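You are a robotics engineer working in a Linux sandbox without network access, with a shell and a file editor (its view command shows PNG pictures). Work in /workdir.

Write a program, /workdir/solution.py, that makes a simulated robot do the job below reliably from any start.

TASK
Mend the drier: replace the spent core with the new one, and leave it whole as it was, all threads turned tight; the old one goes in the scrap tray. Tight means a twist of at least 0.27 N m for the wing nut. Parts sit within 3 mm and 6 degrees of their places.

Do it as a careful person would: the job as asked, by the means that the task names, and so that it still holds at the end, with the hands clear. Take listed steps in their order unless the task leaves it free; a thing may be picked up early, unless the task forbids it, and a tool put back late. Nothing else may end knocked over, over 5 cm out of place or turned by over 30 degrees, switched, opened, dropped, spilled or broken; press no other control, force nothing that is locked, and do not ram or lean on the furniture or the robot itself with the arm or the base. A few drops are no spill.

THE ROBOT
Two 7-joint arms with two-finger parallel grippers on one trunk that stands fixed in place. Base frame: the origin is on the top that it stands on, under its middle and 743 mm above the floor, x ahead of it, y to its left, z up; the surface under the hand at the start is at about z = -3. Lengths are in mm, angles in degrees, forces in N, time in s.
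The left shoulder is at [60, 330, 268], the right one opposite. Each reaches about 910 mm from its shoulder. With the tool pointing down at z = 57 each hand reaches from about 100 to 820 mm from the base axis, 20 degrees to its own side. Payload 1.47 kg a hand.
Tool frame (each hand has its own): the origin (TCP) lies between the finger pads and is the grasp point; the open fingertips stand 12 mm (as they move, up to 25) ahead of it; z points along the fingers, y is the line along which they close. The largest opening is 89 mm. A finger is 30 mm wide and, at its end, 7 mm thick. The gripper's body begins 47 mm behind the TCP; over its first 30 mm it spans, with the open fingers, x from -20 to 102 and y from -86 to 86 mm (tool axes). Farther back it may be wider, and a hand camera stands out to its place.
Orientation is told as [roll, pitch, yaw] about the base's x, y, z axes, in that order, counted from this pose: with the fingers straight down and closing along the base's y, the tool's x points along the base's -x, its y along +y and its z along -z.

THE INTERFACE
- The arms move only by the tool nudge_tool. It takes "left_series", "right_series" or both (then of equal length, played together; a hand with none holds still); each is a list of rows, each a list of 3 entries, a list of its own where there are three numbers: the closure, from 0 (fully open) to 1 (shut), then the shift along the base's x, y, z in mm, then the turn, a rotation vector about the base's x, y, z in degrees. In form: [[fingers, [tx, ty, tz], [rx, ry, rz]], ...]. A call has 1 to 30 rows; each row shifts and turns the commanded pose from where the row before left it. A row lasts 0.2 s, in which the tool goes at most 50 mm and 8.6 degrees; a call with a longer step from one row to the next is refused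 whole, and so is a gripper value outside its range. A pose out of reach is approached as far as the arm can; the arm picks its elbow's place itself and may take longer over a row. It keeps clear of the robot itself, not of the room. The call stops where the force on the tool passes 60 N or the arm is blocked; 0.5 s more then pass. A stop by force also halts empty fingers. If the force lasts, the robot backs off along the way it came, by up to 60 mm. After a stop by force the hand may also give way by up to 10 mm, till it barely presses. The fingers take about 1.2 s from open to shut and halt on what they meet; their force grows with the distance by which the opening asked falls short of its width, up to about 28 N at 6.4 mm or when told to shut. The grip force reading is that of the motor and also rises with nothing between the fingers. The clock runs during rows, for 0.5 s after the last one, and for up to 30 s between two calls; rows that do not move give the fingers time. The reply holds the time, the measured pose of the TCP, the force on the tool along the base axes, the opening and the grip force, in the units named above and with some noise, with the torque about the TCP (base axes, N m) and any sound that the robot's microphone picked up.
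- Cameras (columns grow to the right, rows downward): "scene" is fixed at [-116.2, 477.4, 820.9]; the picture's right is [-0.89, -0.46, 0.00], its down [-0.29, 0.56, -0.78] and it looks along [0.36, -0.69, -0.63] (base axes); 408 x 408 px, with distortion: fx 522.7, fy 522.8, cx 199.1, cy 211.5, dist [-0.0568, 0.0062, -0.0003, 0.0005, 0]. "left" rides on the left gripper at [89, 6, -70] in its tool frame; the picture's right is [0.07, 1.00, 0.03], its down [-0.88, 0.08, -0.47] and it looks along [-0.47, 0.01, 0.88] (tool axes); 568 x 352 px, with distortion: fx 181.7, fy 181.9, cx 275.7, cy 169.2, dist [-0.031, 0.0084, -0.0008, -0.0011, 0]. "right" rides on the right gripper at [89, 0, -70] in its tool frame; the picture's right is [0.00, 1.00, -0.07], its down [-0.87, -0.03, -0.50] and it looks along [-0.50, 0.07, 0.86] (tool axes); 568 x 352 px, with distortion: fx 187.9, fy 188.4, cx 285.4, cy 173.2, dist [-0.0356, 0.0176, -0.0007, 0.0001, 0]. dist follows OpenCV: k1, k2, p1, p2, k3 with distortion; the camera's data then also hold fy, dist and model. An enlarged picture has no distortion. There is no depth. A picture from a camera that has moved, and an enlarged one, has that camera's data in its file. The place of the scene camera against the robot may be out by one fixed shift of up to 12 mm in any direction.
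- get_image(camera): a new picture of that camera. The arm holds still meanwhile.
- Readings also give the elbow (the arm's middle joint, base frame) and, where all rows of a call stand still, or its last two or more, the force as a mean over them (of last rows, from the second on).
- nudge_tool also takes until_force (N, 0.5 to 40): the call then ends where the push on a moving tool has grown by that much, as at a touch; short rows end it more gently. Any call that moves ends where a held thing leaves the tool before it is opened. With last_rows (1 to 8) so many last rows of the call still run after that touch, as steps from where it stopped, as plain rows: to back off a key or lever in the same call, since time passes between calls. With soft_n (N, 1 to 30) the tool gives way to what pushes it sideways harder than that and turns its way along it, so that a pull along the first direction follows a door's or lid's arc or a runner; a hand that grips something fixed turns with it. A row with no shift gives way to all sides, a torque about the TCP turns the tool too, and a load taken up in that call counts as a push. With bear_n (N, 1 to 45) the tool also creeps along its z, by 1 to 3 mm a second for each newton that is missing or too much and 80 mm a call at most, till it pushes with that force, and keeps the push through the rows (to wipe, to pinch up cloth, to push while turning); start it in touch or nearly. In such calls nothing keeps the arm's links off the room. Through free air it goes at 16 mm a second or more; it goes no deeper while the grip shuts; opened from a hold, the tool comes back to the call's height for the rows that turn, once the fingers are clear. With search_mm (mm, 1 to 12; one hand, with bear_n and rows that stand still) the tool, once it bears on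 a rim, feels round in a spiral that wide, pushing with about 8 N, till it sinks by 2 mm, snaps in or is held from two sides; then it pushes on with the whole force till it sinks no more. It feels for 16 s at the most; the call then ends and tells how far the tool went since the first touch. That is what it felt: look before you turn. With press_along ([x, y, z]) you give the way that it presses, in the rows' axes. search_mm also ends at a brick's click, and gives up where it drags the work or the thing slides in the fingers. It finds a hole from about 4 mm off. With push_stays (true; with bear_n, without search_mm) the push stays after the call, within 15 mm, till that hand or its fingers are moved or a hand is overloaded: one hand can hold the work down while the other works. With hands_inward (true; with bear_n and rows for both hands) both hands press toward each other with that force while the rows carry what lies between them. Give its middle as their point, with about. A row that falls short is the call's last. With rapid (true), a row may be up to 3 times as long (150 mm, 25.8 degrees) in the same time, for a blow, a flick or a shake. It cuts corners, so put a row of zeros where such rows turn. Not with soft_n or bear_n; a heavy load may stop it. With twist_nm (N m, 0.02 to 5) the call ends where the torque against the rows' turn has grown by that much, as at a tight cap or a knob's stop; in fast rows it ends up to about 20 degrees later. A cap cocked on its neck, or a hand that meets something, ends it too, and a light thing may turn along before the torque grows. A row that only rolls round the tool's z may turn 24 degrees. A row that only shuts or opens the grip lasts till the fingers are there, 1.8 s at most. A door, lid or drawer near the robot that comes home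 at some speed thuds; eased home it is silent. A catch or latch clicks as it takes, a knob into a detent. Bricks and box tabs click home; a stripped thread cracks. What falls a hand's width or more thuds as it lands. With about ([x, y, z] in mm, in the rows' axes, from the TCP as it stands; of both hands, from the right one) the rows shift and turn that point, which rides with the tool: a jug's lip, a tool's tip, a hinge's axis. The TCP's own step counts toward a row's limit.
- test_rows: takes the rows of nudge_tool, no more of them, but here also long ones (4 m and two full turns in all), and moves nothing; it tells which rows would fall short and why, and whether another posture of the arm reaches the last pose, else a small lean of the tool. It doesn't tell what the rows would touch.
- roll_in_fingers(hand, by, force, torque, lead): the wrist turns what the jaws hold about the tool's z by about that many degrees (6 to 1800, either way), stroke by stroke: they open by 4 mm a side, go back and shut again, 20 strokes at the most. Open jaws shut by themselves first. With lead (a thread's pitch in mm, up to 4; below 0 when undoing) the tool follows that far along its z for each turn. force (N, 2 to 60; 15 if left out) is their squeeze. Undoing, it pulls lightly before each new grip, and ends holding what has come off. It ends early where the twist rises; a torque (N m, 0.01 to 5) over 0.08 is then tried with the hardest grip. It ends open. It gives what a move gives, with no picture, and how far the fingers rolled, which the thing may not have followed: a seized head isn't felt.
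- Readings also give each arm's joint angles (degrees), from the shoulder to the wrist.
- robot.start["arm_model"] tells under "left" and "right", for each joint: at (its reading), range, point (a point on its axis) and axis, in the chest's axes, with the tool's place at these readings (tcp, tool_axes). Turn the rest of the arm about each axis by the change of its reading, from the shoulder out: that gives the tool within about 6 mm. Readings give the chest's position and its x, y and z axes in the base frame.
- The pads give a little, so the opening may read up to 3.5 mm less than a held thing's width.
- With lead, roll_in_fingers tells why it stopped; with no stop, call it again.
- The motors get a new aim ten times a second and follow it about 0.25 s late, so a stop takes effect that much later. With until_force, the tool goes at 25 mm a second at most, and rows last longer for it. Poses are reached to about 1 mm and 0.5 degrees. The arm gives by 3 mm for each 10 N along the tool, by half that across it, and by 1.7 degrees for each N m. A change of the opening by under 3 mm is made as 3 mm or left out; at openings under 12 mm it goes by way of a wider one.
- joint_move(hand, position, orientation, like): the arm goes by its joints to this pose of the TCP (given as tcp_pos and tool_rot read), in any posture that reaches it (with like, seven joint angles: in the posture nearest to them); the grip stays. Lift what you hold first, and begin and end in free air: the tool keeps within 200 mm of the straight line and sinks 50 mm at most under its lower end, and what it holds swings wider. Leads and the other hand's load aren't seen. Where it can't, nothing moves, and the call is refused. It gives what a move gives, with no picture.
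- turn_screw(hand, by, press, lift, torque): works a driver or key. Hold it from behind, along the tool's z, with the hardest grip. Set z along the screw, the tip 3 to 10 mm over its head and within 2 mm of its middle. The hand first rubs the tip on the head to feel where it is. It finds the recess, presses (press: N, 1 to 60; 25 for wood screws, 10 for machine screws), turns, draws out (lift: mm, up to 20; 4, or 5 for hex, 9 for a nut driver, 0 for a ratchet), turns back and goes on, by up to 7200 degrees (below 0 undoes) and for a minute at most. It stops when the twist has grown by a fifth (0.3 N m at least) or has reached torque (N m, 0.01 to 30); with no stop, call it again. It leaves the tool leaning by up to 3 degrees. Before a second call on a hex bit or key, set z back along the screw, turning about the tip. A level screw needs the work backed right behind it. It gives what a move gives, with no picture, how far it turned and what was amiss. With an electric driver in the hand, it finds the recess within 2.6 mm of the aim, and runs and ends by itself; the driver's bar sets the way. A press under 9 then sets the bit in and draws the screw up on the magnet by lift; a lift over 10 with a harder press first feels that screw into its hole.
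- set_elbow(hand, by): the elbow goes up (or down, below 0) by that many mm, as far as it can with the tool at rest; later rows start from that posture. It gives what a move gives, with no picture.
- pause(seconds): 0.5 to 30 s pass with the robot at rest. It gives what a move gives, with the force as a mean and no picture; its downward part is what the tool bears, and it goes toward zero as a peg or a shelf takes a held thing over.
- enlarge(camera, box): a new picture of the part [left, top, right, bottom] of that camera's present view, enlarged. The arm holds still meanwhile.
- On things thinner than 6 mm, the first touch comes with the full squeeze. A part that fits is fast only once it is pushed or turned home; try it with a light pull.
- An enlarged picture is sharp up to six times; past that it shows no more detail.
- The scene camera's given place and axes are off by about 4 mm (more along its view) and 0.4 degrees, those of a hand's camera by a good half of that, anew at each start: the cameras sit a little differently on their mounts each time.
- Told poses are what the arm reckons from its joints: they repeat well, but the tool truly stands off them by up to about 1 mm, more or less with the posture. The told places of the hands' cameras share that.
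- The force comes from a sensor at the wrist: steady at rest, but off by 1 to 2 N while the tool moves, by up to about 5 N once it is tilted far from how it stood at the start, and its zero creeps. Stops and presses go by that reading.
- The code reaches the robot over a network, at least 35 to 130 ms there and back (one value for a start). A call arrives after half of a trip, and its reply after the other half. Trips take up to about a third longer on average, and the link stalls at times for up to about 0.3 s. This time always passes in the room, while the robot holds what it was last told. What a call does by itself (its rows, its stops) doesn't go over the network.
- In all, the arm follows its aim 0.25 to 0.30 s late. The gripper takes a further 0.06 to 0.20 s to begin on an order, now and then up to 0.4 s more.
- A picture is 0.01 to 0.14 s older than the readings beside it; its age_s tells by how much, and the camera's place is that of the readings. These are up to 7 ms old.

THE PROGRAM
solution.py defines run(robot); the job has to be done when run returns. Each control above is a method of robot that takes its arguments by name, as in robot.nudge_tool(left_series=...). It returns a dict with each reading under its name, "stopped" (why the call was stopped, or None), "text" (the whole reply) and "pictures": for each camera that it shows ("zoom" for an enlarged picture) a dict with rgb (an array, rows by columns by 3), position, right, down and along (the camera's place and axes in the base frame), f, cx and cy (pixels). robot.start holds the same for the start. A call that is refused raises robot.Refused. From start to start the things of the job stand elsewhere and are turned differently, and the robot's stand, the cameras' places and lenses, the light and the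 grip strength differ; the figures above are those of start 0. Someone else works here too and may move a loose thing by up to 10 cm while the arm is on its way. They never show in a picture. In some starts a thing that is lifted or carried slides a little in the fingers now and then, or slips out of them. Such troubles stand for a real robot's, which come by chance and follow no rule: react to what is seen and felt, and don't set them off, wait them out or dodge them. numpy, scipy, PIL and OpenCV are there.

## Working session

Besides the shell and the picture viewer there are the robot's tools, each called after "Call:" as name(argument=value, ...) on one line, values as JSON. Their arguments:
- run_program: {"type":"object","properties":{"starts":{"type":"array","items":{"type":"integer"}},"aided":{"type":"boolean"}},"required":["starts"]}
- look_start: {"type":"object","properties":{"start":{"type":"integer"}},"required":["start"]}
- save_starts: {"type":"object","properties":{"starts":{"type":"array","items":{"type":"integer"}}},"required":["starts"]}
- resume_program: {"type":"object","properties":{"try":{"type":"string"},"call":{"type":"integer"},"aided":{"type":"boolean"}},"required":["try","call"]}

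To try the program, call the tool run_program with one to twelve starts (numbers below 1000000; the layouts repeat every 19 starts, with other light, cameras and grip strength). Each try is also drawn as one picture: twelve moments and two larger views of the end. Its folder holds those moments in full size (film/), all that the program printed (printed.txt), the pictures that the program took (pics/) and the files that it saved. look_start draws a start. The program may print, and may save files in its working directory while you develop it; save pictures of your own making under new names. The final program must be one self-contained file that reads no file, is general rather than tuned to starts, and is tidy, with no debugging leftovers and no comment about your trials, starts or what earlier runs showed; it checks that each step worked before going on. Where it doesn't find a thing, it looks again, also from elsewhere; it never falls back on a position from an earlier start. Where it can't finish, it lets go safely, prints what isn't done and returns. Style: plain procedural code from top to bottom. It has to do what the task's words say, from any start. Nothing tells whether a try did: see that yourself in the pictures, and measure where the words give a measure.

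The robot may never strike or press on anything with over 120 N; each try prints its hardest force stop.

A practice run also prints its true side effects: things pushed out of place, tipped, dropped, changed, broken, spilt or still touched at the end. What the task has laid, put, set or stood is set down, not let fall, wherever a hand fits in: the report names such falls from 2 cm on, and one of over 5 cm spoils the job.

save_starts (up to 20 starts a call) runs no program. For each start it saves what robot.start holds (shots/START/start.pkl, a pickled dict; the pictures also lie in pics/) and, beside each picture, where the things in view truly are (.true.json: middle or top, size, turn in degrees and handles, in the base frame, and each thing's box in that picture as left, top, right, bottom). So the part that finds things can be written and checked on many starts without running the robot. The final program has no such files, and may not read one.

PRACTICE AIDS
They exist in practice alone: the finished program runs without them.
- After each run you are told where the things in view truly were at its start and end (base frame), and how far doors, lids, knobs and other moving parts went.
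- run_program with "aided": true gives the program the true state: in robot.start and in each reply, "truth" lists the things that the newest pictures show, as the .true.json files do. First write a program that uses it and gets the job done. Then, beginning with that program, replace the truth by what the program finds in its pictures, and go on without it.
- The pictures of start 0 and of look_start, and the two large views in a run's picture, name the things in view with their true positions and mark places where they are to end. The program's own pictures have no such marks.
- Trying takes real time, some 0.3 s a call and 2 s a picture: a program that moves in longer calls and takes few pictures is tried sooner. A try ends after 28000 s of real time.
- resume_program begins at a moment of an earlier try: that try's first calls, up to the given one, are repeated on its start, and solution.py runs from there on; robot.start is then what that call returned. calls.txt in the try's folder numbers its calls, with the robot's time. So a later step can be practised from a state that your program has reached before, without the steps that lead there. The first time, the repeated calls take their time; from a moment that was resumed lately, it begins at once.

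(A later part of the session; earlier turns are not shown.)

View /tmp/a.png

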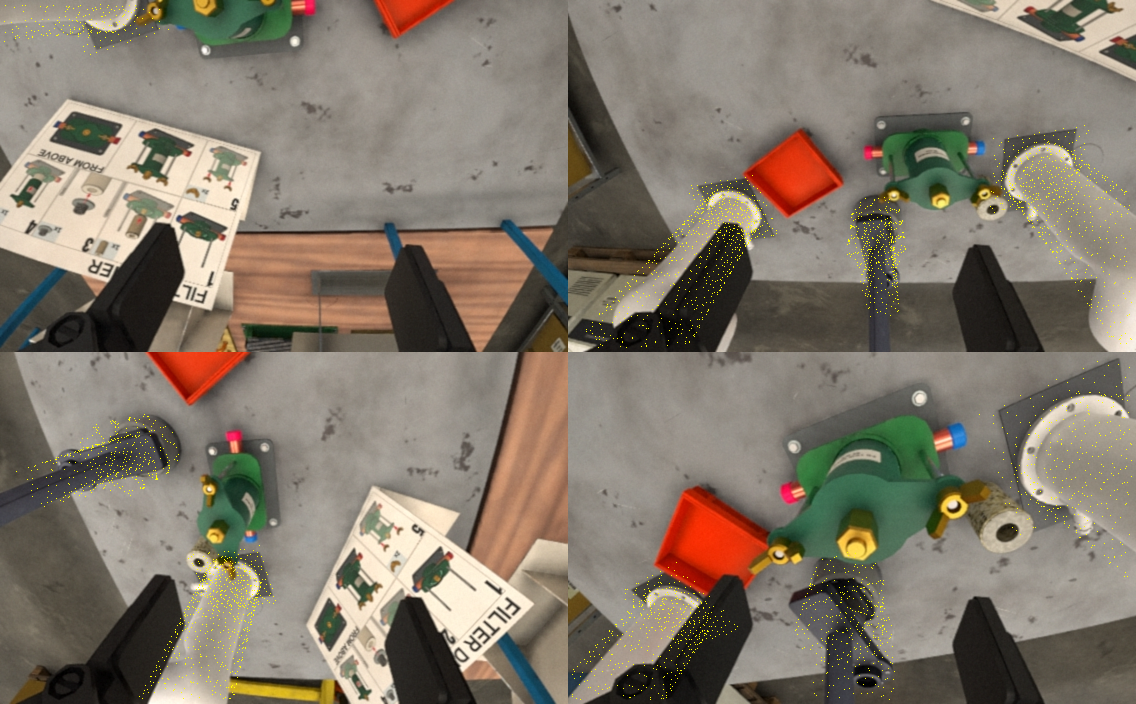

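```bash
cd /workdir && wc -l src/*.py && cat mk.sh && cat src/a_shapes.py
```

```text
  317 src/a_shapes.py
  323 src/b_vision.py
  308 src/c_motion.py
  181 src/d_survey.py
  432 src/e_handling.py
 1561 total
#!/bin/sh
# mk.sh [extra dev files] : builds solution.py
cd /workdir; cat src/*.py "$@" > solution.py; python3 -c "import ast;ast.parse(open('solution.py').read())"; wc -l solution.py
"""Replace the spent core of a filter drier.

The left hand does the work and its camera does the looking. Every thing is a set of convex
solids. The edges of these solids are fitted to the pictures, and the same solids keep the hand
clear of the things. Lengths are in mm and angles in degrees; a pose is a 4 x 4 matrix.
"""
from itertools import product
from types import SimpleNamespace

import cv2
import numpy as np
from numpy.linalg import inv, norm
from scipy.spatial import ConvexHull, KDTree
from scipy.spatial.transform import Rotation

UP = np.array([0.0, 0.0, 1.0])
SHOULDER = np.array([60.0, 330.0])
WIDEST = 89.0
PAST_WINGS = 52.0  # the opening at which the fingers pass round a nut's wings
FRONT = 625.0  # the hand stays on this side of the table's far edge
HIGH = 360.0  # the hand is clear of the parts here, however they lie
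TIGHT = 0.42  # N m
SURE = 0.08  # the least score of a fit that is believed
STATIONS = [(280, -40, 400), (200, -130, 400), (420, 60, 400), (380, -200, 420), (280, 160, 400)]

# The drier at its nominal size; heights count from the seat that core and shell stand on.
SEAT_HEIGHT = 43.0
ROD_SPREAD = 62.3
ROD_TOP = 130.0
FLANGE_TOP = 119.3
CORE_LENGTH = 86.4
PEG_LENGTH = 9.0
PITCH = 1.5

# Colours as (hue, tolerance of the hue, least saturation).
GREEN = (145, 35, 0.3)
RED = (355, 30, 0.55)
BRASS = (43, 18, 0.55)
CREAM = (43, 25, 0.16)
BROWN = (28, 30, 0.22)

work = SimpleNamespace()


class Mishap(Exception):
    """A step has gone wrong; the job goes on once the things have been looked at again."""


class Trouble(Exception):
    """The job cannot go on."""


# ---------------------------------------------------------------- geometry

def pose(at=(0, 0, 0), turn=(0, 0, 0)):
    matrix = np.eye(4)
    matrix[:3, :3] = cv2.Rodrigues(np.radians(turn))[0]
    matrix[:3, 3] = at
    return matrix


def yawed(angle):
    return pose(turn=UP * angle)


def raised(matrix, by):
    return pose(UP * by) @ matrix


def apply(matrix, points):
    return points @ matrix[:3, :3].T + matrix[:3, 3]


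def unit(vectors):
    return vectors / (norm(vectors, axis=-1, keepdims=True) + 1e-12)


def turn_of(matrix):
    return Rotation.from_matrix(matrix[:3, :3]).as_rotvec(degrees=True)


def tilt_of(matrix):
    return np.degrees(np.arccos(np.clip(matrix[2, 2], -1, 1)))


def bearing(vector):
    return np.degrees(np.arctan2(vector[1], vector[0]))


def wrapped(angle, period=360):
    return (angle + period / 2) % period - period / 2


def box(xs, ys, zs):
    return np.array(list(product(xs, ys, zs)), float)


def ring(radius, z, x=0.0, y=0.0, sides=24):
    angles = np.linspace(0, 2 * np.pi, sides + 1)
    return np.c_[x + radius * np.sin(angles), y + radius * np.cos(angles), np.full(sides + 1, z)]


def lathe(profile, x=0.0, y=0.0, sides=24):
    return np.vstack([ring(radius, z, x, y, sides)[:-1] for radius, z in profile])


def cylinder(radius, zs, x=0.0, y=0.0, sides=24):
    return lathe([(radius, z) for z in zs], x, y, sides)


def slab(half_x, half_y, corner, zs):
    centres = product((corner - half_x, half_x - corner), (corner - half_y, half_y - corner))
    return np.vstack([cylinder(corner, zs, x, y, 20) for x, y in centres])


def planes_of(solid):
    return np.unique(ConvexHull(solid).equations.round(5), axis=0)


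def distance(hulls, points):
    """How far each point lies at least from the nearest solid; below zero inside."""
    return np.min([(points @ hull[:, :3].T + hull[:, 3]).max(1) for hull in hulls], axis=0)


def hidden(hulls, points, eye):
    """Which points the solids hide from the eye."""
    rays = eye - points
    covered = np.zeros(len(points), bool)
    for hull in hulls:
        rate = rays @ hull[:, :3].T + 1e-9
        crossing = -(points @ hull[:, :3].T + hull[:, 3] + 0.05) / rate
        covered |= np.where(rate < 0, crossing, 0.004).max(1) < np.where(rate > 0, crossing, 1).min(1)
    return covered


def surface(solid, spacing):
    """Points all over a solid's faces."""
    points = []
    for corners in solid[ConvexHull(solid).simplices]:
        steps = int(norm(corners - np.roll(corners, 1, 0), axis=1).max() / spacing) + 1
        a, b = np.triu_indices(steps + 1)
        points.append(np.c_[a, b - a, steps - b] @ corners / steps)
    points = np.vstack([solid] + points)
    return points[np.unique((points / spacing).round(), axis=0, return_index=True)[1]]


def edge_samples(start, end, left, right, sharp, spacing):
    """Rows of point, tangent, the normals of both faces, sharpness and weight along an edge."""
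    length = norm(end - start) / spacing
    count = max(1, round(length))
    return [np.r_[start + share * (end - start), unit(end - start), left, right, sharp, length / count]
            for share in (np.arange(count) + 0.5) / count]


def make_shape(solids, spacing, lines=(), fillers=()):
    """Edge samples and surface points of convex solids.

    Lines are drawn on the faces, each as (points, normals); fillers take up room but show no edge.
    """
    edges = []
    for solid in solids:
        hull = ConvexHull(solid)
        normals = hull.equations[:, :3]
        for face, corner in product(range(len(normals)), range(3)):
            other = hull.neighbors[face, corner]
            flatness = normals[face] @ normals[other]
            if other > face and flatness < 0.9999:
                start, end = solid[np.delete(hull.simplices[face], corner)]
                edges += edge_samples(start, end, normals[face], normals[other], flatness < 0.92, spacing)
    solids = list(solids) + list(fillers)
    hulls, corners, samples = [planes_of(solid) for solid in solids], np.vstack(solids), np.array(edges)
    samples = samples[sum(distance([hull], samples[:, :3]) < 0.1 for hull in hulls) < 2]
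    for points, normals in lines:
        for start, end, normal in zip(points, points[1:], np.broadcast_to(normals, points.shape)):
            samples = np.vstack([samples] + edge_samples(start, end, normal, normal, True, spacing))
    centre = (corners.min(0) + corners.max(0)) / 2
    return SimpleNamespace(
        points=samples[:, :3], tangents=samples[:, 3:6], left=samples[:, 6:9], right=samples[:, 9:12],
        sharp=samples[:, 12] > 0, weights=samples[:, 13], hulls=hulls, corners=corners, centre=centre,
        radius=norm(corners - centre, axis=1).max(), outlines={},
        cloud=np.vstack([surface(solid, 2.5 * spacing) for solid in solids]))


# ---------------------------------------------------------------- the things and the hand

def nut_shape():
    """The wings lie along x."""
    wing = [(6.6, 2.1), (13.2, 3.9), (21, 12.3), (21, 22.9), (16.1, 26.2), (6.6, 15.4)]
    wings = [np.vstack([box([side * x], [-2.7, 2.7], [z]) for x, z in wing]) for side in (-1, 1)]
    hub = lathe([(9.1, 0), (8.9, 11.5), (7.7, 13.3)])
    return make_shape([hub] + wings, 0.8, [(ring(4.35, 13.3), UP), (ring(4.35, 0), -UP)])


def shell_shape():
    """The ears lie along x; two flats of the hexagon face them."""
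    flange = (113.4, FLANGE_TOP)
    hexagon = lathe([(13.6, FLANGE_TOP), (13.6, 145)], sides=6)
    solids = [cylinder(35.5, (0, flange[0]), sides=40), cylinder(36.4, flange, sides=40), hexagon,
              cylinder(6.4, (145, 151.5))]
    lines = [(ring(32.5, 0), -UP)]
    for side in (-1, 1):
        solids.append(cylinder(13.7, flange, side * ROD_SPREAD))
        solids.append(np.vstack([box([side * 24], [-24.3, 24.3], flange), box([side * 62], [-11.2, 11.2], flange)]))
        lines.append((ring(4.7, FLANGE_TOP, side * ROD_SPREAD), UP))
        arc = np.radians(np.r_[-43.5:43.5:13j, 43.5:-43.5:13j, -43.5])
        outward = np.c_[np.sin(arc), side * np.cos(arc), 0 * arc]
        label = 35.8 * outward + np.outer([48.1] * 13 + [81.4] * 13 + [48.1], UP)
        lines.append((label, outward))
    return make_shape(solids, 2, lines)


def core_shape():
    body = cylinder(26.6, (0.2, CORE_LENGTH - 0.6), sides=32)
    return make_shape([body], 1.5, [(ring(11.7, CORE_LENGTH), UP), (ring(11.7, 0), -UP)])


def plate_shape():
    """A disc with the peg below and the spring above."""
    solids = [cylinder(10.5, (0, PEG_LENGTH)), cylinder(25.7, (PEG_LENGTH, 12.8), sides=32), cylinder(14, (12.8, 32))]
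    return make_shape(solids, 1, [(ring(11.3, 32), UP)])


def base_shape():
    """The rods and the pipes lie along x."""
    solids = [slab(92.4, 65.3, 13.7, (-SEAT_HEIGHT, -39.6)), slab(77.7, 43.6, 27, (-9, -0.5)),
              cylinder(41.4, (-0.5, 8.3), sides=40), lathe([(10.5, 8.3), (8.6, 17)])]
    for side in (-1, 1):
        solids.append(lathe([(4.05, -0.5), (4.05, 128.6), (3, ROD_TOP)], side * ROD_SPREAD, sides=20))
        along_x = pose((0, 0, -22.7), (0, side * 90, 0))
        solids += [apply(along_x, cylinder(12.7, (96.8, 111.4))), apply(along_x, cylinder(11, (30, 96.8)))]
    return make_shape(solids, 2, [(ring(37.9, 8.3, sides=40), UP)], [cylinder(36, (-39.6, -9))])


def tray_shape():
    walls = [box([side * 75, side * 71], [-71, 71], [0, 35]) for side in (-1, 1)]
    walls += [box([-75, 75], [side * 75, side * 71], [0, 35]) for side in (-1, 1)]
    floor = box([-70.5, 70.5], [-70.5, 70.5], [4.2])[[0, 1, 3, 2, 0]]
    return make_shape(walls, 2.5, [(floor, UP)], [box([-70, 70], [-70, 70], [0, 4])])


def leaflet_shape():
    """A folded card that stands like a tent, its ridge along x; the hand keeps well off the ridge."""
    shape = make_shape([np.vstack([box([-209, 209], [-96, 96], [0]), box([-209, 209], [0], [264])])], 4)
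    shape.cloud = surface(np.vstack([box([-220, 220], [-98, 98], [0]), box([-220, 220], [-4, 4], [285])]), 8)
    return shape


def finger_advance(opening):
    """How far the linkage has carried the fingers forward at this opening."""
    return np.sqrt(55 ** 2 - (opening / 2 - 9.03) ** 2) - 42.04


def finger_poses(opening):
    return [yawed(angle) @ pose((0, opening / 2, finger_advance(opening))) for angle in (0, 180)]


def finger_shape():
    """Pad, plate and rib; y counts outward from the pad's face."""
    solids = []
    for half, tip, corner, ys in (14.6, 10.6, 2.5, (0, 1.95)), (15.9, 11.3, 3, (1.95, 6.9)), (7.8, 4.9, 7.3, (6.9, 13.9)):
        solids.append(slab(half, 20, corner, ys)[:, [0, 2, 1]] + UP * (tip - 20))
    link = np.vstack([box([-10, 10], [12], [-60, -25]), box([-10, 10], [45], [-75, -45])])
    return make_shape(solids, 1.5, fillers=[box([-17, 17], [-1, 18], [-60, -24]), link])


def hand_solids(opening):
    """The room that hand and wrist take up, in the tool's frame."""
    face, tip, elbow = opening / 2, finger_advance(opening), 53 + 0.39 * opening
    solids = []
    for side in np.array([1, 1, 1]), np.array([1, -1, 1]):
        solids += [side * box([-16, 16], [face, face + 7], [tip - 30, tip + 11.3]),
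                   side * box([-8, 8], [face, face + 14], [tip - 30, tip + 5]),
                   side * box([-17, 17], [face, face + 18], [tip - 45, tip - 24]),
                   side * np.vstack([box([-10, 10], [face + 14], [-80, tip - 22]), box([-10, 10], [elbow], [-80, -35])])]
    camera = box([-10, 22], [-18, 18], [-32, 8]) + work.mount[:3, 3]
    return solids + [np.vstack([box([-23, 23], [-52, 52], [-47]), box([-38, 38], [-52, 52], [-155, -85])]),
                     np.vstack([camera, box([25], [-12, 12], [-100, -65])]),
                     box([-56, 0], [-25, 25], [-122, -83]),
                     cylinder(48, (-300, -155), sides=8)]


def robot_cloud():
    """Points on the arms' pedestals and on the camera mast between them."""
    solids = [cylinder(56, (0, 105), -5), box([-110, -5], [-28, 28], [0, 170])]
    for y in (-330, 330):
        solids += [cylinder(66, (0, 330), 60, y), box([-25, 145], [y - 85, y + 85], [0, 8])]
    return np.vstack([surface(solid, 8) for solid in solids])


def make_thing(name, shape, colour=None, fallen=(), period=180):
    """Fallen are the ways it can lie, as (tilt, roll); period is the yaw after which it looks the same."""
    thing = SimpleNamespace(name=name, shape=shape, colour=colour, rests=[(0, 0), *fallen], period=period,
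                            size=np.ones(3), pose=None, clues=[], in_doubt=True, set_down=False)
    work.things.append(thing)
    return thing


def sized(thing, at=None):
    """The matrix that takes a thing's shape into the room."""
    return (thing.pose if at is None else at) @ np.diag([*thing.size, 1])


def middle(thing, at=None):
    return apply(sized(thing, at), thing.shape.centre)


def lowest(thing, at=None):
    return apply(sized(thing, at), thing.shape.corners)[:, 2].min()


def highest(thing):
    return apply(sized(thing), thing.shape.corners)[:, 2].max()


def others(*things):
    """All further things whose places are known."""
    return [other for other in work.things if other.pose is not None and all(other is not thing for thing in things)]
```

```bash
cd /workdir && cat src/b_vision.py
```

```text
# ---------------------------------------------------------------- seeing

def camera_pose(picture):
    matrix = pose(picture["position"])
    matrix[:3, :3] = Rotation.from_matrix(np.c_[picture["right"], picture["down"], picture["along"]]).as_matrix()
    return matrix


def lens_of(picture):
    return SimpleNamespace(focal=np.array([picture["f"], picture.get("fy", picture["f"])]),
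                           centre=np.array([picture["cx"], picture["cy"]]),
                           dist=picture.get("dist"), size=np.array(picture["rgb"].shape[1::-1]))


def project(lens, points):
    """Pixels of points that are given in the camera's frame."""
    flat = points[..., :2] / np.maximum(points[..., 2:], 5)
    if lens.dist is not None:
        k1, k2, p1, p2, k3 = lens.dist
        r2 = np.minimum((flat ** 2).sum(-1, keepdims=True), 4.5)
        flat = flat * (1 + r2 * (k1 + r2 * (k2 + r2 * k3)) + 2 * flat @ [[p2], [p1]]) + r2 * [p2, p1]
    return lens.centre + lens.focal * flat


def in_picture(lens, pixels):
    return ((pixels > 3) & (pixels < lens.size - 4)).all(-1)


def make_view(picture, opening):
    """A picture with the tool's pose, the fingers in it and the pixels that the hand leaves free."""
    tool = camera_pose(picture) @ inv(work.told_mount)
    view = SimpleNamespace(tool=tool, lens=lens_of(picture), maps={},
                           image=cv2.GaussianBlur(picture["rgb"].astype(np.float32), (0, 0), 0.8),
                           free=np.ones(picture["rgb"].shape[:2], np.uint8))
    view.fingers = [SimpleNamespace(shape=work.finger, size=np.ones(3), pose=tool @ at) for at in finger_poses(opening)]
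    for solid in hand_solids(opening)[:9]:
        pixels = project(view.lens, apply(inv(work.mount), solid)).astype(np.int32)
        cv2.fillConvexPoly(view.free, cv2.convexHull(pixels), 0)
    return view


def to_camera(view):
    return inv(view.tool @ work.mount)


def outline(shape, eye):
    """Numbers of the edge samples that show from the eye, which is given in the shape's frame."""
    rays = eye - shape.points
    left, right = (rays * shape.left).sum(1) > 0, (rays * shape.right).sum(1) > 0
    chosen = np.flatnonzero((left != right) | (shape.sharp & left))
    return chosen[~hidden(shape.hulls, shape.points[chosen], eye)]


def in_sight(view, points, things):
    """Which points of the room are in the picture and not behind one of the things."""
    eye = (view.tool @ work.mount)[:3, 3]
    seen = in_picture(view.lens, project(view.lens, apply(to_camera(view), points)))
    for thing in things:
        off_ray = norm(np.cross(unit(points - eye), middle(thing) - eye), axis=1)
        near = np.flatnonzero(seen & (off_ray < thing.shape.radius * thing.size.max()))
        if len(near):
            back = inv(sized(thing))
            seen[near] = ~hidden(thing.shape.hulls, apply(back, points[near]), apply(back, eye))
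    return seen


def edge_pixels(view, matrix, points, tangents):
    """Pixels of edge samples and the edges' normals in the picture."""
    pixels = project(view.lens, apply(matrix, points))
    along = unit(project(view.lens, apply(matrix, points + 0.05 * tangents)) - pixels)
    return pixels, along[:, ::-1] * [-1, 1]


def match_edges(view, thing, reach):
    """For each visible edge sample, the likeliest edge of the picture within reach pixels."""
    shape, matrix = thing.shape, to_camera(view) @ sized(thing)
    chosen = outline(shape, inv(matrix)[:3, 3])
    in_front = [other for other in others() + view.fingers if other is not thing]
    chosen = chosen[in_sight(view, apply(sized(thing), shape.points[chosen]), in_front)]
    if len(chosen) < 5:
        return None
    pixels, normals = edge_pixels(view, matrix, shape.points[chosen], shape.tangents[chosen])
    offsets = np.arange(-reach - 1, reach + 1.1, 0.5)
    profile = 0
    for aside in (-3, -1.5, 0, 1.5, 3):
        grid = (pixels + aside * normals[:, ::-1] * [-1, 1])[:, None] + normals[:, None] * offsets[:, None]
        profile += cv2.remap(view.image, grid.astype(np.float32), None, cv2.INTER_LINEAR, borderMode=cv2.BORDER_REPLICATE)
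    slope = norm(profile[:, 2:] - profile[:, :-2], axis=2) / 5
    before, here, after, offsets = slope[:, :-2], slope[:, 1:-1], slope[:, 2:], offsets[2:-2]
    peak = (here > before) & (here >= after)
    best = np.arange(len(chosen)), (peak * here / (here + 10) * np.exp(-(offsets / reach) ** 2)).argmax(1)
    between = 0.25 * (before - after)[best] / np.minimum((before - 2 * here + after)[best], -1e-6)
    found = pixels + normals * (offsets[best[1]] + np.clip(between, -0.25, 0.25))[:, None]
    return SimpleNamespace(view=view, thing=thing, points=shape.points[chosen], normals=normals, found=found,
                           weights=shape.weights[chosen], trust=(peak * here ** 2 / (here ** 2 + 25))[best])


def misses(matches):
    return np.concatenate([
        ((project(m.view.lens, apply(to_camera(m.view) @ sized(m.thing), m.points)) - m.found) * m.normals).sum(1)
        for m in matches])


def adjust(pairs, place, spreads, reaches):
    """Bring things onto the edges in views, given as pairs; returns the share of the edges that fit.

    place(numbers) sets the poses; the numbers are expected at zero, give or take their spreads.
    """
    numbers, prior = np.zeros(len(spreads)), np.diag(8 / np.square(spreads))
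    for reach in reaches:
        place(numbers)
        matches = [match for match in (match_edges(view, thing, reach) for view, thing in pairs) if match]
        if not matches:
            return 0.0
        weights = np.concatenate([match.weights for match in matches])
        trust = np.concatenate([match.trust for match in matches])
        miss, rates = misses(matches), []
        for nudge in 1e-3 * np.eye(len(numbers)):
            place(numbers + nudge)
            rates.append((misses(matches) - miss) / 1e-3)
        rates, step = np.array(rates), 0 * numbers
        for _ in range(6):
            pull = rates * weights * trust / (1 + ((miss + step @ rates) * 3 / reach) ** 2) ** 2
            step = -np.linalg.solve(pull @ rates.T + prior, pull @ miss + prior @ numbers)
        numbers += step
    place(numbers)
    return weights[(abs(miss + step @ rates) < 1.3) & (trust > 0.25)].sum() / (weights.sum() + 5)


def fit(thing, views, spreads=(10, 10, 10, 10, 10, 10), reaches=(8, 6, 4, 3, 2.5), axes=np.eye(4)):
    """Refine a thing's pose; spreads are for shifts along the axes and for turns round them."""
    pivot = axes.copy()
    pivot[:3, 3] = middle(thing)
    start = inv(pivot) @ thing.pose

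    def place(numbers):
        thing.pose = pivot @ pose(numbers[:3], numbers[3:]) @ start

    return adjust([(view, thing) for view in views], place, spreads, reaches)


def fit_with_size(thing, views, stretches, reaches=(10, 8, 6, 4, 3, 2.5)):
    """Refine place, yaw and size of a thing on the table; each stretch is a way in which it may grow."""
    start, size = thing.pose, thing.size

    def place(numbers):
        thing.pose = start @ pose(numbers[:3], UP * numbers[3])
        thing.size = size + numbers[4:] @ np.array(stretches) / 100

    return adjust([(view, thing) for view in views], place, [20, 20, 1.5, 10] + [5] * len(stretches), reaches)


def edge_maps(view, shrink):
    """For eight directions, how well an edge runs that way near each pixel of the shrunk picture."""
    if shrink not in view.maps:
        image = cv2.resize(view.image, None, fx=1 / shrink, fy=1 / shrink, interpolation=cv2.INTER_AREA)
        slope = (cv2.Sobel(image, -1, 1, 0) + 1j * cv2.Sobel(image, -1, 0, 1)) / 8
        doubled = (slope ** 2).sum(2) / ((abs(slope) ** 2).sum(2) + 12)
        maps = np.array([np.maximum((doubled * np.exp(-0.25j * np.pi * k)).real, 0) ** 2 for k in range(8)], np.float32)
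        view.maps[shrink] = np.array([cv2.GaussianBlur(one, (0, 0), 0.8) for one in maps - maps.mean(0)])
    return view.maps[shrink]


def colour_map(view, colour):
    """How much each pixel looks like the colour, the table counting as grey; no colour means grey."""
    if colour not in view.maps:
        hue, saturation, value = cv2.split(cv2.cvtColor(view.image / work.grey, cv2.COLOR_RGB2HSV))
        if colour is None:
            like = np.clip(2 - saturation / 0.14, 0, 1)
        else:
            like = np.clip(3 - 2 * abs(wrapped(hue - colour[0])) / colour[1], 0, 1)
            like *= np.clip(2 * saturation / colour[2] - 0.7, 0, 1) * (value > 0.15)
        view.maps[colour] = cv2.GaussianBlur(like, (0, 0), 1)
    return view.maps[colour]


def sketch(shape, eye):
    """A few edge samples that stand for the outline as seen from about there."""
    key = (*(7 * unit(eye - shape.centre)).round(), round(3 * np.log(norm(eye - shape.centre))))
    if key not in shape.outlines:
        chosen = outline(shape, eye)
        lengths = np.cumsum(np.r_[0, shape.weights[chosen]])
        picks = np.searchsorted(lengths, (np.arange(64) + 0.5) / 64 * lengths[-1]) - 1
        shape.outlines[key] = chosen[picks] if len(chosen) else chosen
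    return shape.outlines[key]


def likeness(thing, views, at, shifts=np.zeros((1, 3)), grain=1.5):
    """How well edges and colour bear out the thing at a pose under each shift; grain is the slack in mm."""
    shape, edges, colours, seen = thing.shape, 0, 0, np.full(len(shifts), 24.0)
    for view in views:
        matrix = to_camera(view) @ sized(thing, at)
        depth = apply(matrix, shape.centre)[2]
        if depth < 40:
            continue
        chosen = sketch(shape, inv(matrix)[:3, 3])
        points, inward = shape.points[chosen], -unit(shape.left[chosen] + shape.right[chosen])
        pixels, normals = edge_pixels(view, matrix, points, shape.tangents[chosen])
        inward = project(view.lens, apply(matrix, points + 2 * inward)) - pixels
        way = (np.arctan2(normals[:, 1], normals[:, 0]) * 8 / np.pi).round().astype(int) % 8
        pixels = project(view.lens, apply(matrix, points) + (shifts @ to_camera(view)[:3, :3].T)[:, None])
        inside = in_picture(view.lens, pixels)
        column, row = np.clip(pixels + 0.5 + inward, 0, view.lens.size - 1).astype(int).transpose(2, 0, 1)
        inside &= view.free[row, column] > 0
        colours += (colour_map(view, thing.colour)[row, column] * inside).sum(1)
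        shrink = int(np.clip(round(grain * view.lens.focal[0] / depth / 2.5), 1, 8))
        maps = edge_maps(view, shrink)
        last = np.array(maps.shape[:0:-1]) - 1
        column, row = np.clip((pixels + 0.5) / shrink, 0, last).astype(int).transpose(2, 0, 1)
        edges += (maps[way, row, column] * inside).sum(1)
        seen += np.where(inside.any(1), 0.7 * inside.sum(1) + 0.3 * len(chosen), 0)
    return edges / seen * (0.15 + np.minimum(1.3 * colours / seen, 0.85))


def search(thing, views, starts, span, rises=(0,)):
    """Shift each start pose level by up to span and up by the rises; returns (likeness, pose), the best first."""
    grain = max(2.0, thing.shape.radius / 16)
    steps = grain * np.arange(-np.ceil(span / grain), np.ceil(span / grain) + 1)
    shifts, found = box(steps, steps, rises), []
    for start in starts:
        scores = likeness(thing, views, start, shifts, grain)
        found.append((scores.max(), pose(shifts[scores.argmax()]) @ start))
    return best_first(found)


def best_first(entries):
    return sorted(entries, key=lambda entry: -entry[0])


def spun(thing, at):
    """The thing turned round its own axis into each pose that looks different."""
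    return [at @ yawed(yaw) for yaw in range(0, thing.period, 10)]


def nearest_twin(thing, at, other):
    """Of the poses that look the same, the one that is turned least from the other pose."""
    return at @ yawed(thing.period * round(turn_of(inv(at) @ other)[2] / thing.period))


def resting(thing, turn, place, floor):
    """The pose of a thing that is turned so and lies with its middle over the place."""
    at = pose(np.r_[place[:2] - middle(thing, turn)[:2], 0]) @ turn
    return raised(at, floor - lowest(thing, at))


def rest_poses(thing, rests, place, floor):
    """The thing in each of the rests and at each yaw that looks different."""
    poses = []
    for tilt, roll in rests:
        turn, period = pose(turn=(tilt, 0, 0)) @ yawed(roll), 360 if tilt % 180 else thing.period
        poses += [resting(thing, yawed(yaw) @ turn, place, floor) for yaw in range(0, period, 10)]
    return poses


def any_poses(thing, place):
    """The thing turned in all ways, with its middle at the place."""
    turns = [yawed(yaw) @ pose(turn=(tilt, 0, 0)) @ yawed(roll)
             for tilt in range(10, 180, 16)
             for yaw in np.arange(0, 360, 16 / np.sin(np.radians(tilt)))
             for roll in range(0, thing.period, 18)]
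    return [pose(place - middle(thing, turn)) @ turn for turn in turns]


def table_grid(xs, ys, height=0.0, step=8):
    return box(np.arange(*xs, step), np.arange(*ys, step), [work.table + height])


def outside(places, things):
    """How far each place lies at least outside all the things."""
    return np.min([distance(thing.shape.hulls, apply(inv(sized(thing)), places)) for thing in things]
                  + [np.full(len(places), np.inf)], axis=0)


def likely_spots(thing, views, spots, height, count):
    """Those of the spots over which, at that height, the views show most of the thing's colour."""
    spots = spots[outside(spots + height * UP, others(thing)) > min(0.4 * height, 15)]
    places, votes, seen = spots + height * UP, 0, 0.5
    for view in views:
        like = colour_map(view, thing.colour)
        if thing.colour is None:
            like = like * edge_maps(view, 1).max(0)
        blur = 0.25 * thing.shape.radius * view.lens.focal[0] / (view.tool[2, 3] + 70 - work.table - height)
        pixels = project(view.lens, apply(to_camera(view), places))
        column, row = np.clip(pixels, 0, view.lens.size - 1).astype(int).T
        sight = in_sight(view, places, others(thing)) & (view.free[row, column] > 0)
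        votes = votes + sight * np.sqrt(cv2.GaussianBlur(like * view.free, (0, 0), blur)[row, column])
        seen = seen + sight
    votes, chosen = votes / seen, []
    while len(chosen) < count and votes.max() > 0.1:
        chosen.append(spots[votes.argmax()])
        votes[norm(spots - chosen[-1], axis=1) < 15 + 0.4 * thing.shape.radius] = 0
    return chosen


def sweep(thing, views, rests, spots, count):
    """Search the spots for a thing that rests on them; returns (likeness, pose) for the likely ones."""
    height = np.mean([middle(thing, at)[2] for at in rest_poses(thing, rests, np.zeros(3), 0)])
    return best_first(search(thing, views, rest_poses(thing, rests, spot, spot[2]), 12 + 0.25 * thing.shape.radius)[0]
                      for spot in likely_spots(thing, views, spots, height, count))


def plausible(thing):
    """Whether a part lies above the table and not in the place of another of its kind."""
    twins = [other for other in others(thing) if other.shape is thing.shape]
    return lowest(thing) > work.table - 8 and all(norm(middle(twin) - middle(thing)) > 12 for twin in twins)


def identify(thing, views, starts, span, rises=(0,)):
    """Fit a thing from the likeliest of the start poses; returns whether the views bear it out."""
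    before, size, tried = thing.pose, thing.size, []
    results = [(SURE, before, size)]
    for _, start in search(thing, views, starts, span, rises)[:max(4, len(starts) // 4)]:
        turns = [norm(turn_of(inv(other) @ nearest_twin(thing, start, other))) for other in tried]
        if len(tried) < 8 and min(turns + [180]) > 15:
            tried.append(start)
            thing.pose, thing.size = start, size
            share = fit_with_size(thing, views, np.eye(3)) if thing is work.tray else fit(thing, views)
            score = share * likeness(thing, views, thing.pose)[0] * plausible(thing)
            results.append((score, nearest_twin(thing, thing.pose, before), thing.size))
    score, thing.pose, thing.size = best_first(results)[0]
    return score > SURE
```

```bash
cd /workdir && cat src/c_motion.py
```

```text
# ---------------------------------------------------------------- moving

def note(reading):
    """Take over the left arm's readings; returns why the call was stopped, if it was."""
    turn = Rotation.from_euler("xyz", reading["left_tool_rot"], degrees=True).as_rotvec(degrees=True)
    work.tool = pose(reading["left_tcp_pos"], turn) @ pose(turn=(0, 180, 0))
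    work.opening, work.wrist = reading["left_gripper_width"], reading["left_joint angles"][6]
    work.force, work.twist = np.array(reading["left_contact_force"]), reading["left_ft_torque"][2]
    if work.held:
        work.held.pose = work.tool @ work.grip
    return reading.get("stopped")


def row(shift=(0, 0, 0), turn=(0, 0, 0)):
    return [work.closure, [float(x) for x in shift], [float(x) for x in turn]]


def play(rows, **options):
    """Play any number of rows; returns why they were stopped, if they were."""
    for first in range(0, len(rows), 30):
        opening, thing = work.opening, work.held
        stopped = note(work.robot.nudge_tool(left_series=rows[first:first + 30], **options))
        if thing and work.opening < opening - 3:
            note(work.robot.pause(seconds=2))
            if work.opening < 2:
                thing.clues.append(thing.pose)
                work.held = thing.pose = None
            raise Mishap(f"the {thing.name} has slipped")
        if stopped:
            return stopped
    return None


def jaw_row(opening):
    work.closure = float(np.clip(1 - opening / WIDEST, 0, 1))
    return row()


def set_jaws(opening):
    if abs(opening - WIDEST * (1 - work.closure)) > 1 or opening > work.opening + 3:
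        play([jaw_row(opening)])


def pointing_down(at, yaw, lean=(0, 0, 0)):
    return pose(at, lean) @ yawed(yaw) @ pose(turn=(0, 180, 0))


def lean_of(tool):
    return unit(np.cross(-UP, tool[:3, 2])) * (180 - tilt_of(tool))


def yaw_of(tool):
    return bearing(-(pose(turn=-lean_of(tool)) @ tool)[:3, 0])


def wrist_at(tool):
    """The last joint's angle at a pose, reckoned from its present one."""
    swing = bearing(tool[:2, 3] - SHOULDER) - bearing(work.tool[:2, 3] - SHOULDER)
    return wrapped(work.wrist + yaw_of(tool) - yaw_of(work.tool) - swing)


def between(start, end, stride, angle):
    """Poses on the straight way to the end, turning the way round that the wrist allows."""
    shift, lean = end[:3, 3] - start[:3, 3], lean_of(end) - lean_of(start)
    turn = wrist_at(end) - wrist_at(start) + bearing(end[:2, 3] - SHOULDER) - bearing(start[:2, 3] - SHOULDER)
    count = int(max(norm(shift) / stride, (abs(turn) + norm(lean)) / angle)) + 1
    return [pointing_down(start[:3, 3] + share * shift, yaw_of(start) + share * turn, lean_of(start) + share * lean)
            for share in np.arange(1, count + 1) / count]


def rows_through(corners, stride=40, angle=8):
    rows, last = [], work.tool
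    for corner in corners:
        if not np.allclose(corner, last, atol=1e-6):
            for step in between(last, corner, stride, angle):
                rows.append(row(step[:3, 3] - last[:3, 3], turn_of(step @ inv(last))))
                last = step
    return rows or [row()]


def in_reach(corners):
    try:
        return "every row is in reach" in work.robot.test_rows(left_series=rows_through(corners, 150, 40))["text"]
    except work.robot.Refused:
        return False


def spin_rows(angle, rise=0.0, pace=23):
    """Rows that roll the tool round its own axis, anticlockwise as seen from above."""
    count = int(abs(angle) / pace) + 1
    return [row(UP * rise / count, UP * angle / count)] * count


def feel_to(target, force):
    """Go slowly to the target; returns why the hand stopped on the way, if it did."""
    return play(rows_through([target], 5, 2), until_force=force)


def settle_on(target):
    """Take out what is left between the tool and a target close by."""
    for _ in range(3):
        if norm(target[:2, 3] - work.tool[:2, 3]) < 0.5 and norm(turn_of(target @ inv(work.tool))) < 0.4:
            return
        play(rows_through([target], 10, 4))


# ---------------------------------------------------------------- keeping clear

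def cells_of(points):
    return tuple(np.clip((points[:, :2] + [300, 900]) / 2, 0, [649, 899]).round().astype(int).T)


def room_round(*left_out):
    """The known things as a tree of points, and as maps of their heights with a narrow and a wide margin."""
    cloud = np.vstack([work.robot_cloud] + [apply(sized(thing), thing.shape.cloud) for thing in others(*left_out)])
    heights = np.full((650, 900), work.table, np.float32)
    np.maximum.at(heights, cells_of(cloud), cloud[:, 2])
    narrow, wide = (cv2.dilate(heights, cv2.getStructuringElement(cv2.MORPH_ELLIPSE, (size, size))) for size in (5, 15))
    return SimpleNamespace(tree=KDTree(cloud, balanced_tree=False), narrow=narrow, wide=wide)


def depth(heights, points):
    """How far the points reach under the map of heights."""
    return (heights[cells_of(points)] - points[:, 2]).max()


def hand_cloud(opening):
    opening = 2 * round(min(opening, WIDEST) / 2)
    if opening not in work.hand_clouds:
        work.hand_clouds[opening] = np.vstack([surface(solid, 7) for solid in hand_solids(opening)])
    return work.hand_clouds[opening]


def outward(tool):
    return unit(np.r_[tool[:2, 3] - SHOULDER, 0])


def arm_cloud(tool, opening):
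    """Points on the hand, and on the end of the forearm, which joins the wrist from the elbow's side."""
    axis, to_elbow = tool[:3, 2], unit(0.6 * UP - outward(tool))
    joint = tool[:3, 3] - 247 * axis + 76 * unit(to_elbow - (to_elbow @ axis) * axis)
    balls = [joint + length * to_elbow + 58 * work.ball for length in (0, 50, 100)]
    return np.vstack([apply(tool, hand_cloud(opening))] + balls)


def hand_level(tool, opening):
    """The highest table over which the hand has room; only its fingertips may touch."""
    cloud = hand_cloud(opening)
    return (apply(tool, cloud)[:, 2] + np.where(cloud[:, 2] > -25, 2.5, -8)).min()


def way_in(room, tool, opening):
    """Poses back along the tool's axis, up to the first one from which the way up is free."""
    poses = [tool]
    while len(poses) < 16 and depth(room.narrow, apply(poses[-1], hand_cloud(opening))) > 3:
        poses.append(poses[-1] @ pose(-8 * UP))
    return poses


def crowding(room, tool, opening):
    """What it costs to bring the hand to a pose; endless where there is no room."""
    if tool[:3, 2] @ outward(tool) > 0.6 or hand_level(tool, opening) < work.table:
        return np.inf
    cost = 0.0
    for step in way_in(room, tool, opening):
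        points = arm_cloud(raised(step, 3), opening)
        gaps = room.tree.query(points, distance_upper_bound=30)[0]
        if gaps.min() < 4 or points[:, 0].max() > FRONT:
            return np.inf
        cost += 4 * sum(np.sqrt((gaps < margin).sum()) for margin in (8, 16, 30))
    return cost


def wrist_cost(tool):
    wrist = wrist_at(tool)
    return np.inf if abs(wrist) > 171 else abs(wrist - work.wrist) / 12 + max(0, abs(wrist) - 140) / 2


def route(target):
    """The corners of the way to a target: out, up, across, down and in."""
    room = room_round(work.held)
    start, end = (way_in(room, tool, work.opening)[-1] for tool in (work.tool, target))
    load = apply(sized(work.held, work.grip), work.held.shape.cloud) if work.held else np.zeros((1, 3))
    level = max(step[2, 3] + depth(room.wide, np.vstack([arm_cloud(step, work.opening), apply(step, load)]))
                for step in [start] + between(start, end, 10, 6))
    far = norm(end[:2, 3] - start[:2, 3]) > 120 and not work.held
    level = max(level + 18, end[2, 3], work.table + 190 * far)
    return [start, raised(start, max(0, level - start[2, 3])), raised(end, level - end[2, 3]), end, target]


def follow(corners):
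    stopped = play(rows_through(corners, 22 if work.held else 42))
    if stopped:
        raise Mishap("the hand was " + stopped)


def travel(target):
    """Go to the target over whatever is in the way, with a look before a long way down."""
    corners = route(target)
    if corners[2][2, 3] - 40 > target[2, 3] and target[2, 3] < work.table + 180:
        follow(corners[:3])
        watch_for_moved_things()
        corners = corners[3:]
    follow(corners)
    if norm(target[:3, 3] - work.tool[:3, 3]) > 12:
        raise Mishap("the hand has fallen short of its target")


def best_in_reach(options, corners_of):
    """Of (cost, ...) options, the cheapest one whose corners the arm can follow."""
    for option in sorted(options, key=lambda option: option[0])[:150]:
        if option[0] < np.inf and in_reach(corners_of(option)):
            return option
    return None


def withdraw():
    """Take the hand high up over the table and set it upright."""
    tools = [pointing_down(at, yaw) for at in STATIONS for yaw in range(0, 360, 30)]
    best = best_in_reach([(norm(tool[:3, 3] - work.tool[:3, 3]) + wrist_cost(tool), tool) for tool in tools],
                         lambda option: route(option[1]))
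    travel(best[1] if best else raised(work.tool, 150))


def park_right_arm():
    """Take the right arm up and out to its side."""
    rise = max(0.0, 470 - work.robot.start["right_tcp_pos"][2])
    note(work.robot.nudge_tool(right_series=[[0, [0, 0, rise / 8], [0, 0, 0]]] * 8))
    for place in [440, -715, 440], [400, -660, 470], [420, -560, 470]:
        try:
            if not note(work.robot.joint_move(hand="right", position=place, orientation=[0, 0, -45],
                                              like=[120, -10, -165, 85, -3, 85, -90])):
                return
        except work.robot.Refused:
            continue
    raise Trouble("the right arm cannot make room")


# ---------------------------------------------------------------- looking

def wide_view():
    return make_view(work.robot.get_image(camera="left")["pictures"]["left"], work.opening)


def close_view(point, radius):
    """An enlarged picture of a ball round the point."""
    spot = apply(inv(work.tool @ work.told_mount), point)
    size = work.lens.size
    half = size * np.clip(radius * work.lens.focal[0] * norm(spot) / spot[2] ** 2 / size[1], 1 / 11, 1 / 2)
    centre = np.clip(project(work.lens, spot), half, size - half)
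    corners = [int(x) for x in np.r_[centre - half, centre + half]]
    return make_view(work.robot.enlarge(camera="left", box=corners)["pictures"]["zoom"], work.opening)


def view_of(thing, slack=15):
    return close_view(middle(thing), max(0.85 * thing.shape.radius * thing.size[0], 28) + slack)


def look_round(at, take=lambda: [wide_view()]):
    """Views from one place in four directions."""
    side = 1 if work.wrist > 0 else -1
    first = pointing_down(at, 135 * side - wrist_at(pointing_down(at, 0)))
    if not in_reach(route(first) + [first @ yawed(270 * side)]):
        return []
    travel(first)
    set_jaws(WIDEST)
    views = take()
    for _ in range(3):
        play(spin_rows(-90 * side))
        views += take()
    return views


def views_from_above(thing, slack=15, least=0.0):
    """Two close views of a thing from sides that lie well apart, with the hand at least that high."""
    room, centre, views, options = room_round(), middle(thing), [], []
    probes = apply(sized(thing), thing.shape.cloud[::len(thing.shape.cloud) // 30])
    least = max(least, highest(thing) + 65, work.table + 115)
    for yaw, height, back in product(range(0, 360, 30), (0, 65, 155), (-70, 0, 80)):
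        tool = pointing_down((*centre[:2], least + height), yaw) @ pose((back, 0, 0))
        sight = in_sight(SimpleNamespace(tool=tool, lens=work.lens), probes, others(thing)).mean()
        if sight > 0.3:
            options.append((crowding(room, tool, WIDEST) + height / 4 + abs(back) / 2 - 150 * sight, tool, yaw))
    for _ in range(2):
        best = best_in_reach([(cost + wrist_cost(tool), tool, yaw) for cost, tool, yaw in options],
                             lambda option: route(option[1]))
        if best:
            travel(best[1])
            set_jaws(WIDEST)
            views.append(view_of(thing, slack))
            options = [option for option in options if abs(wrapped(option[2] - best[2])) > 75]
    return views


def watch_for_moved_things():
    """See that nobody has moved one of the tall things on the table round the hand."""
    near = [thing for thing in (work.tray, work.fresh, work.shell)
            if thing is not work.held and thing.pose is not None and thing.pose[2, 3] < work.table + 8
            and norm(thing.pose[:2, 3] - work.tool[:2, 3]) < 300]
    views = [wide_view()] if near else []
    for thing in near:
        before, starts = thing.pose, spun(thing, thing.pose)
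        (there, _), (anywhere, at) = search(thing, views, starts, 8)[0], search(thing, views, starts, 110)[0]
        if anywhere > 1.6 * there and identify(thing, views, [at], 4) and norm((thing.pose - before)[:2, 3]) > 12:
            raise Mishap(f"the {thing.name} has been moved")
        thing.pose = before
```

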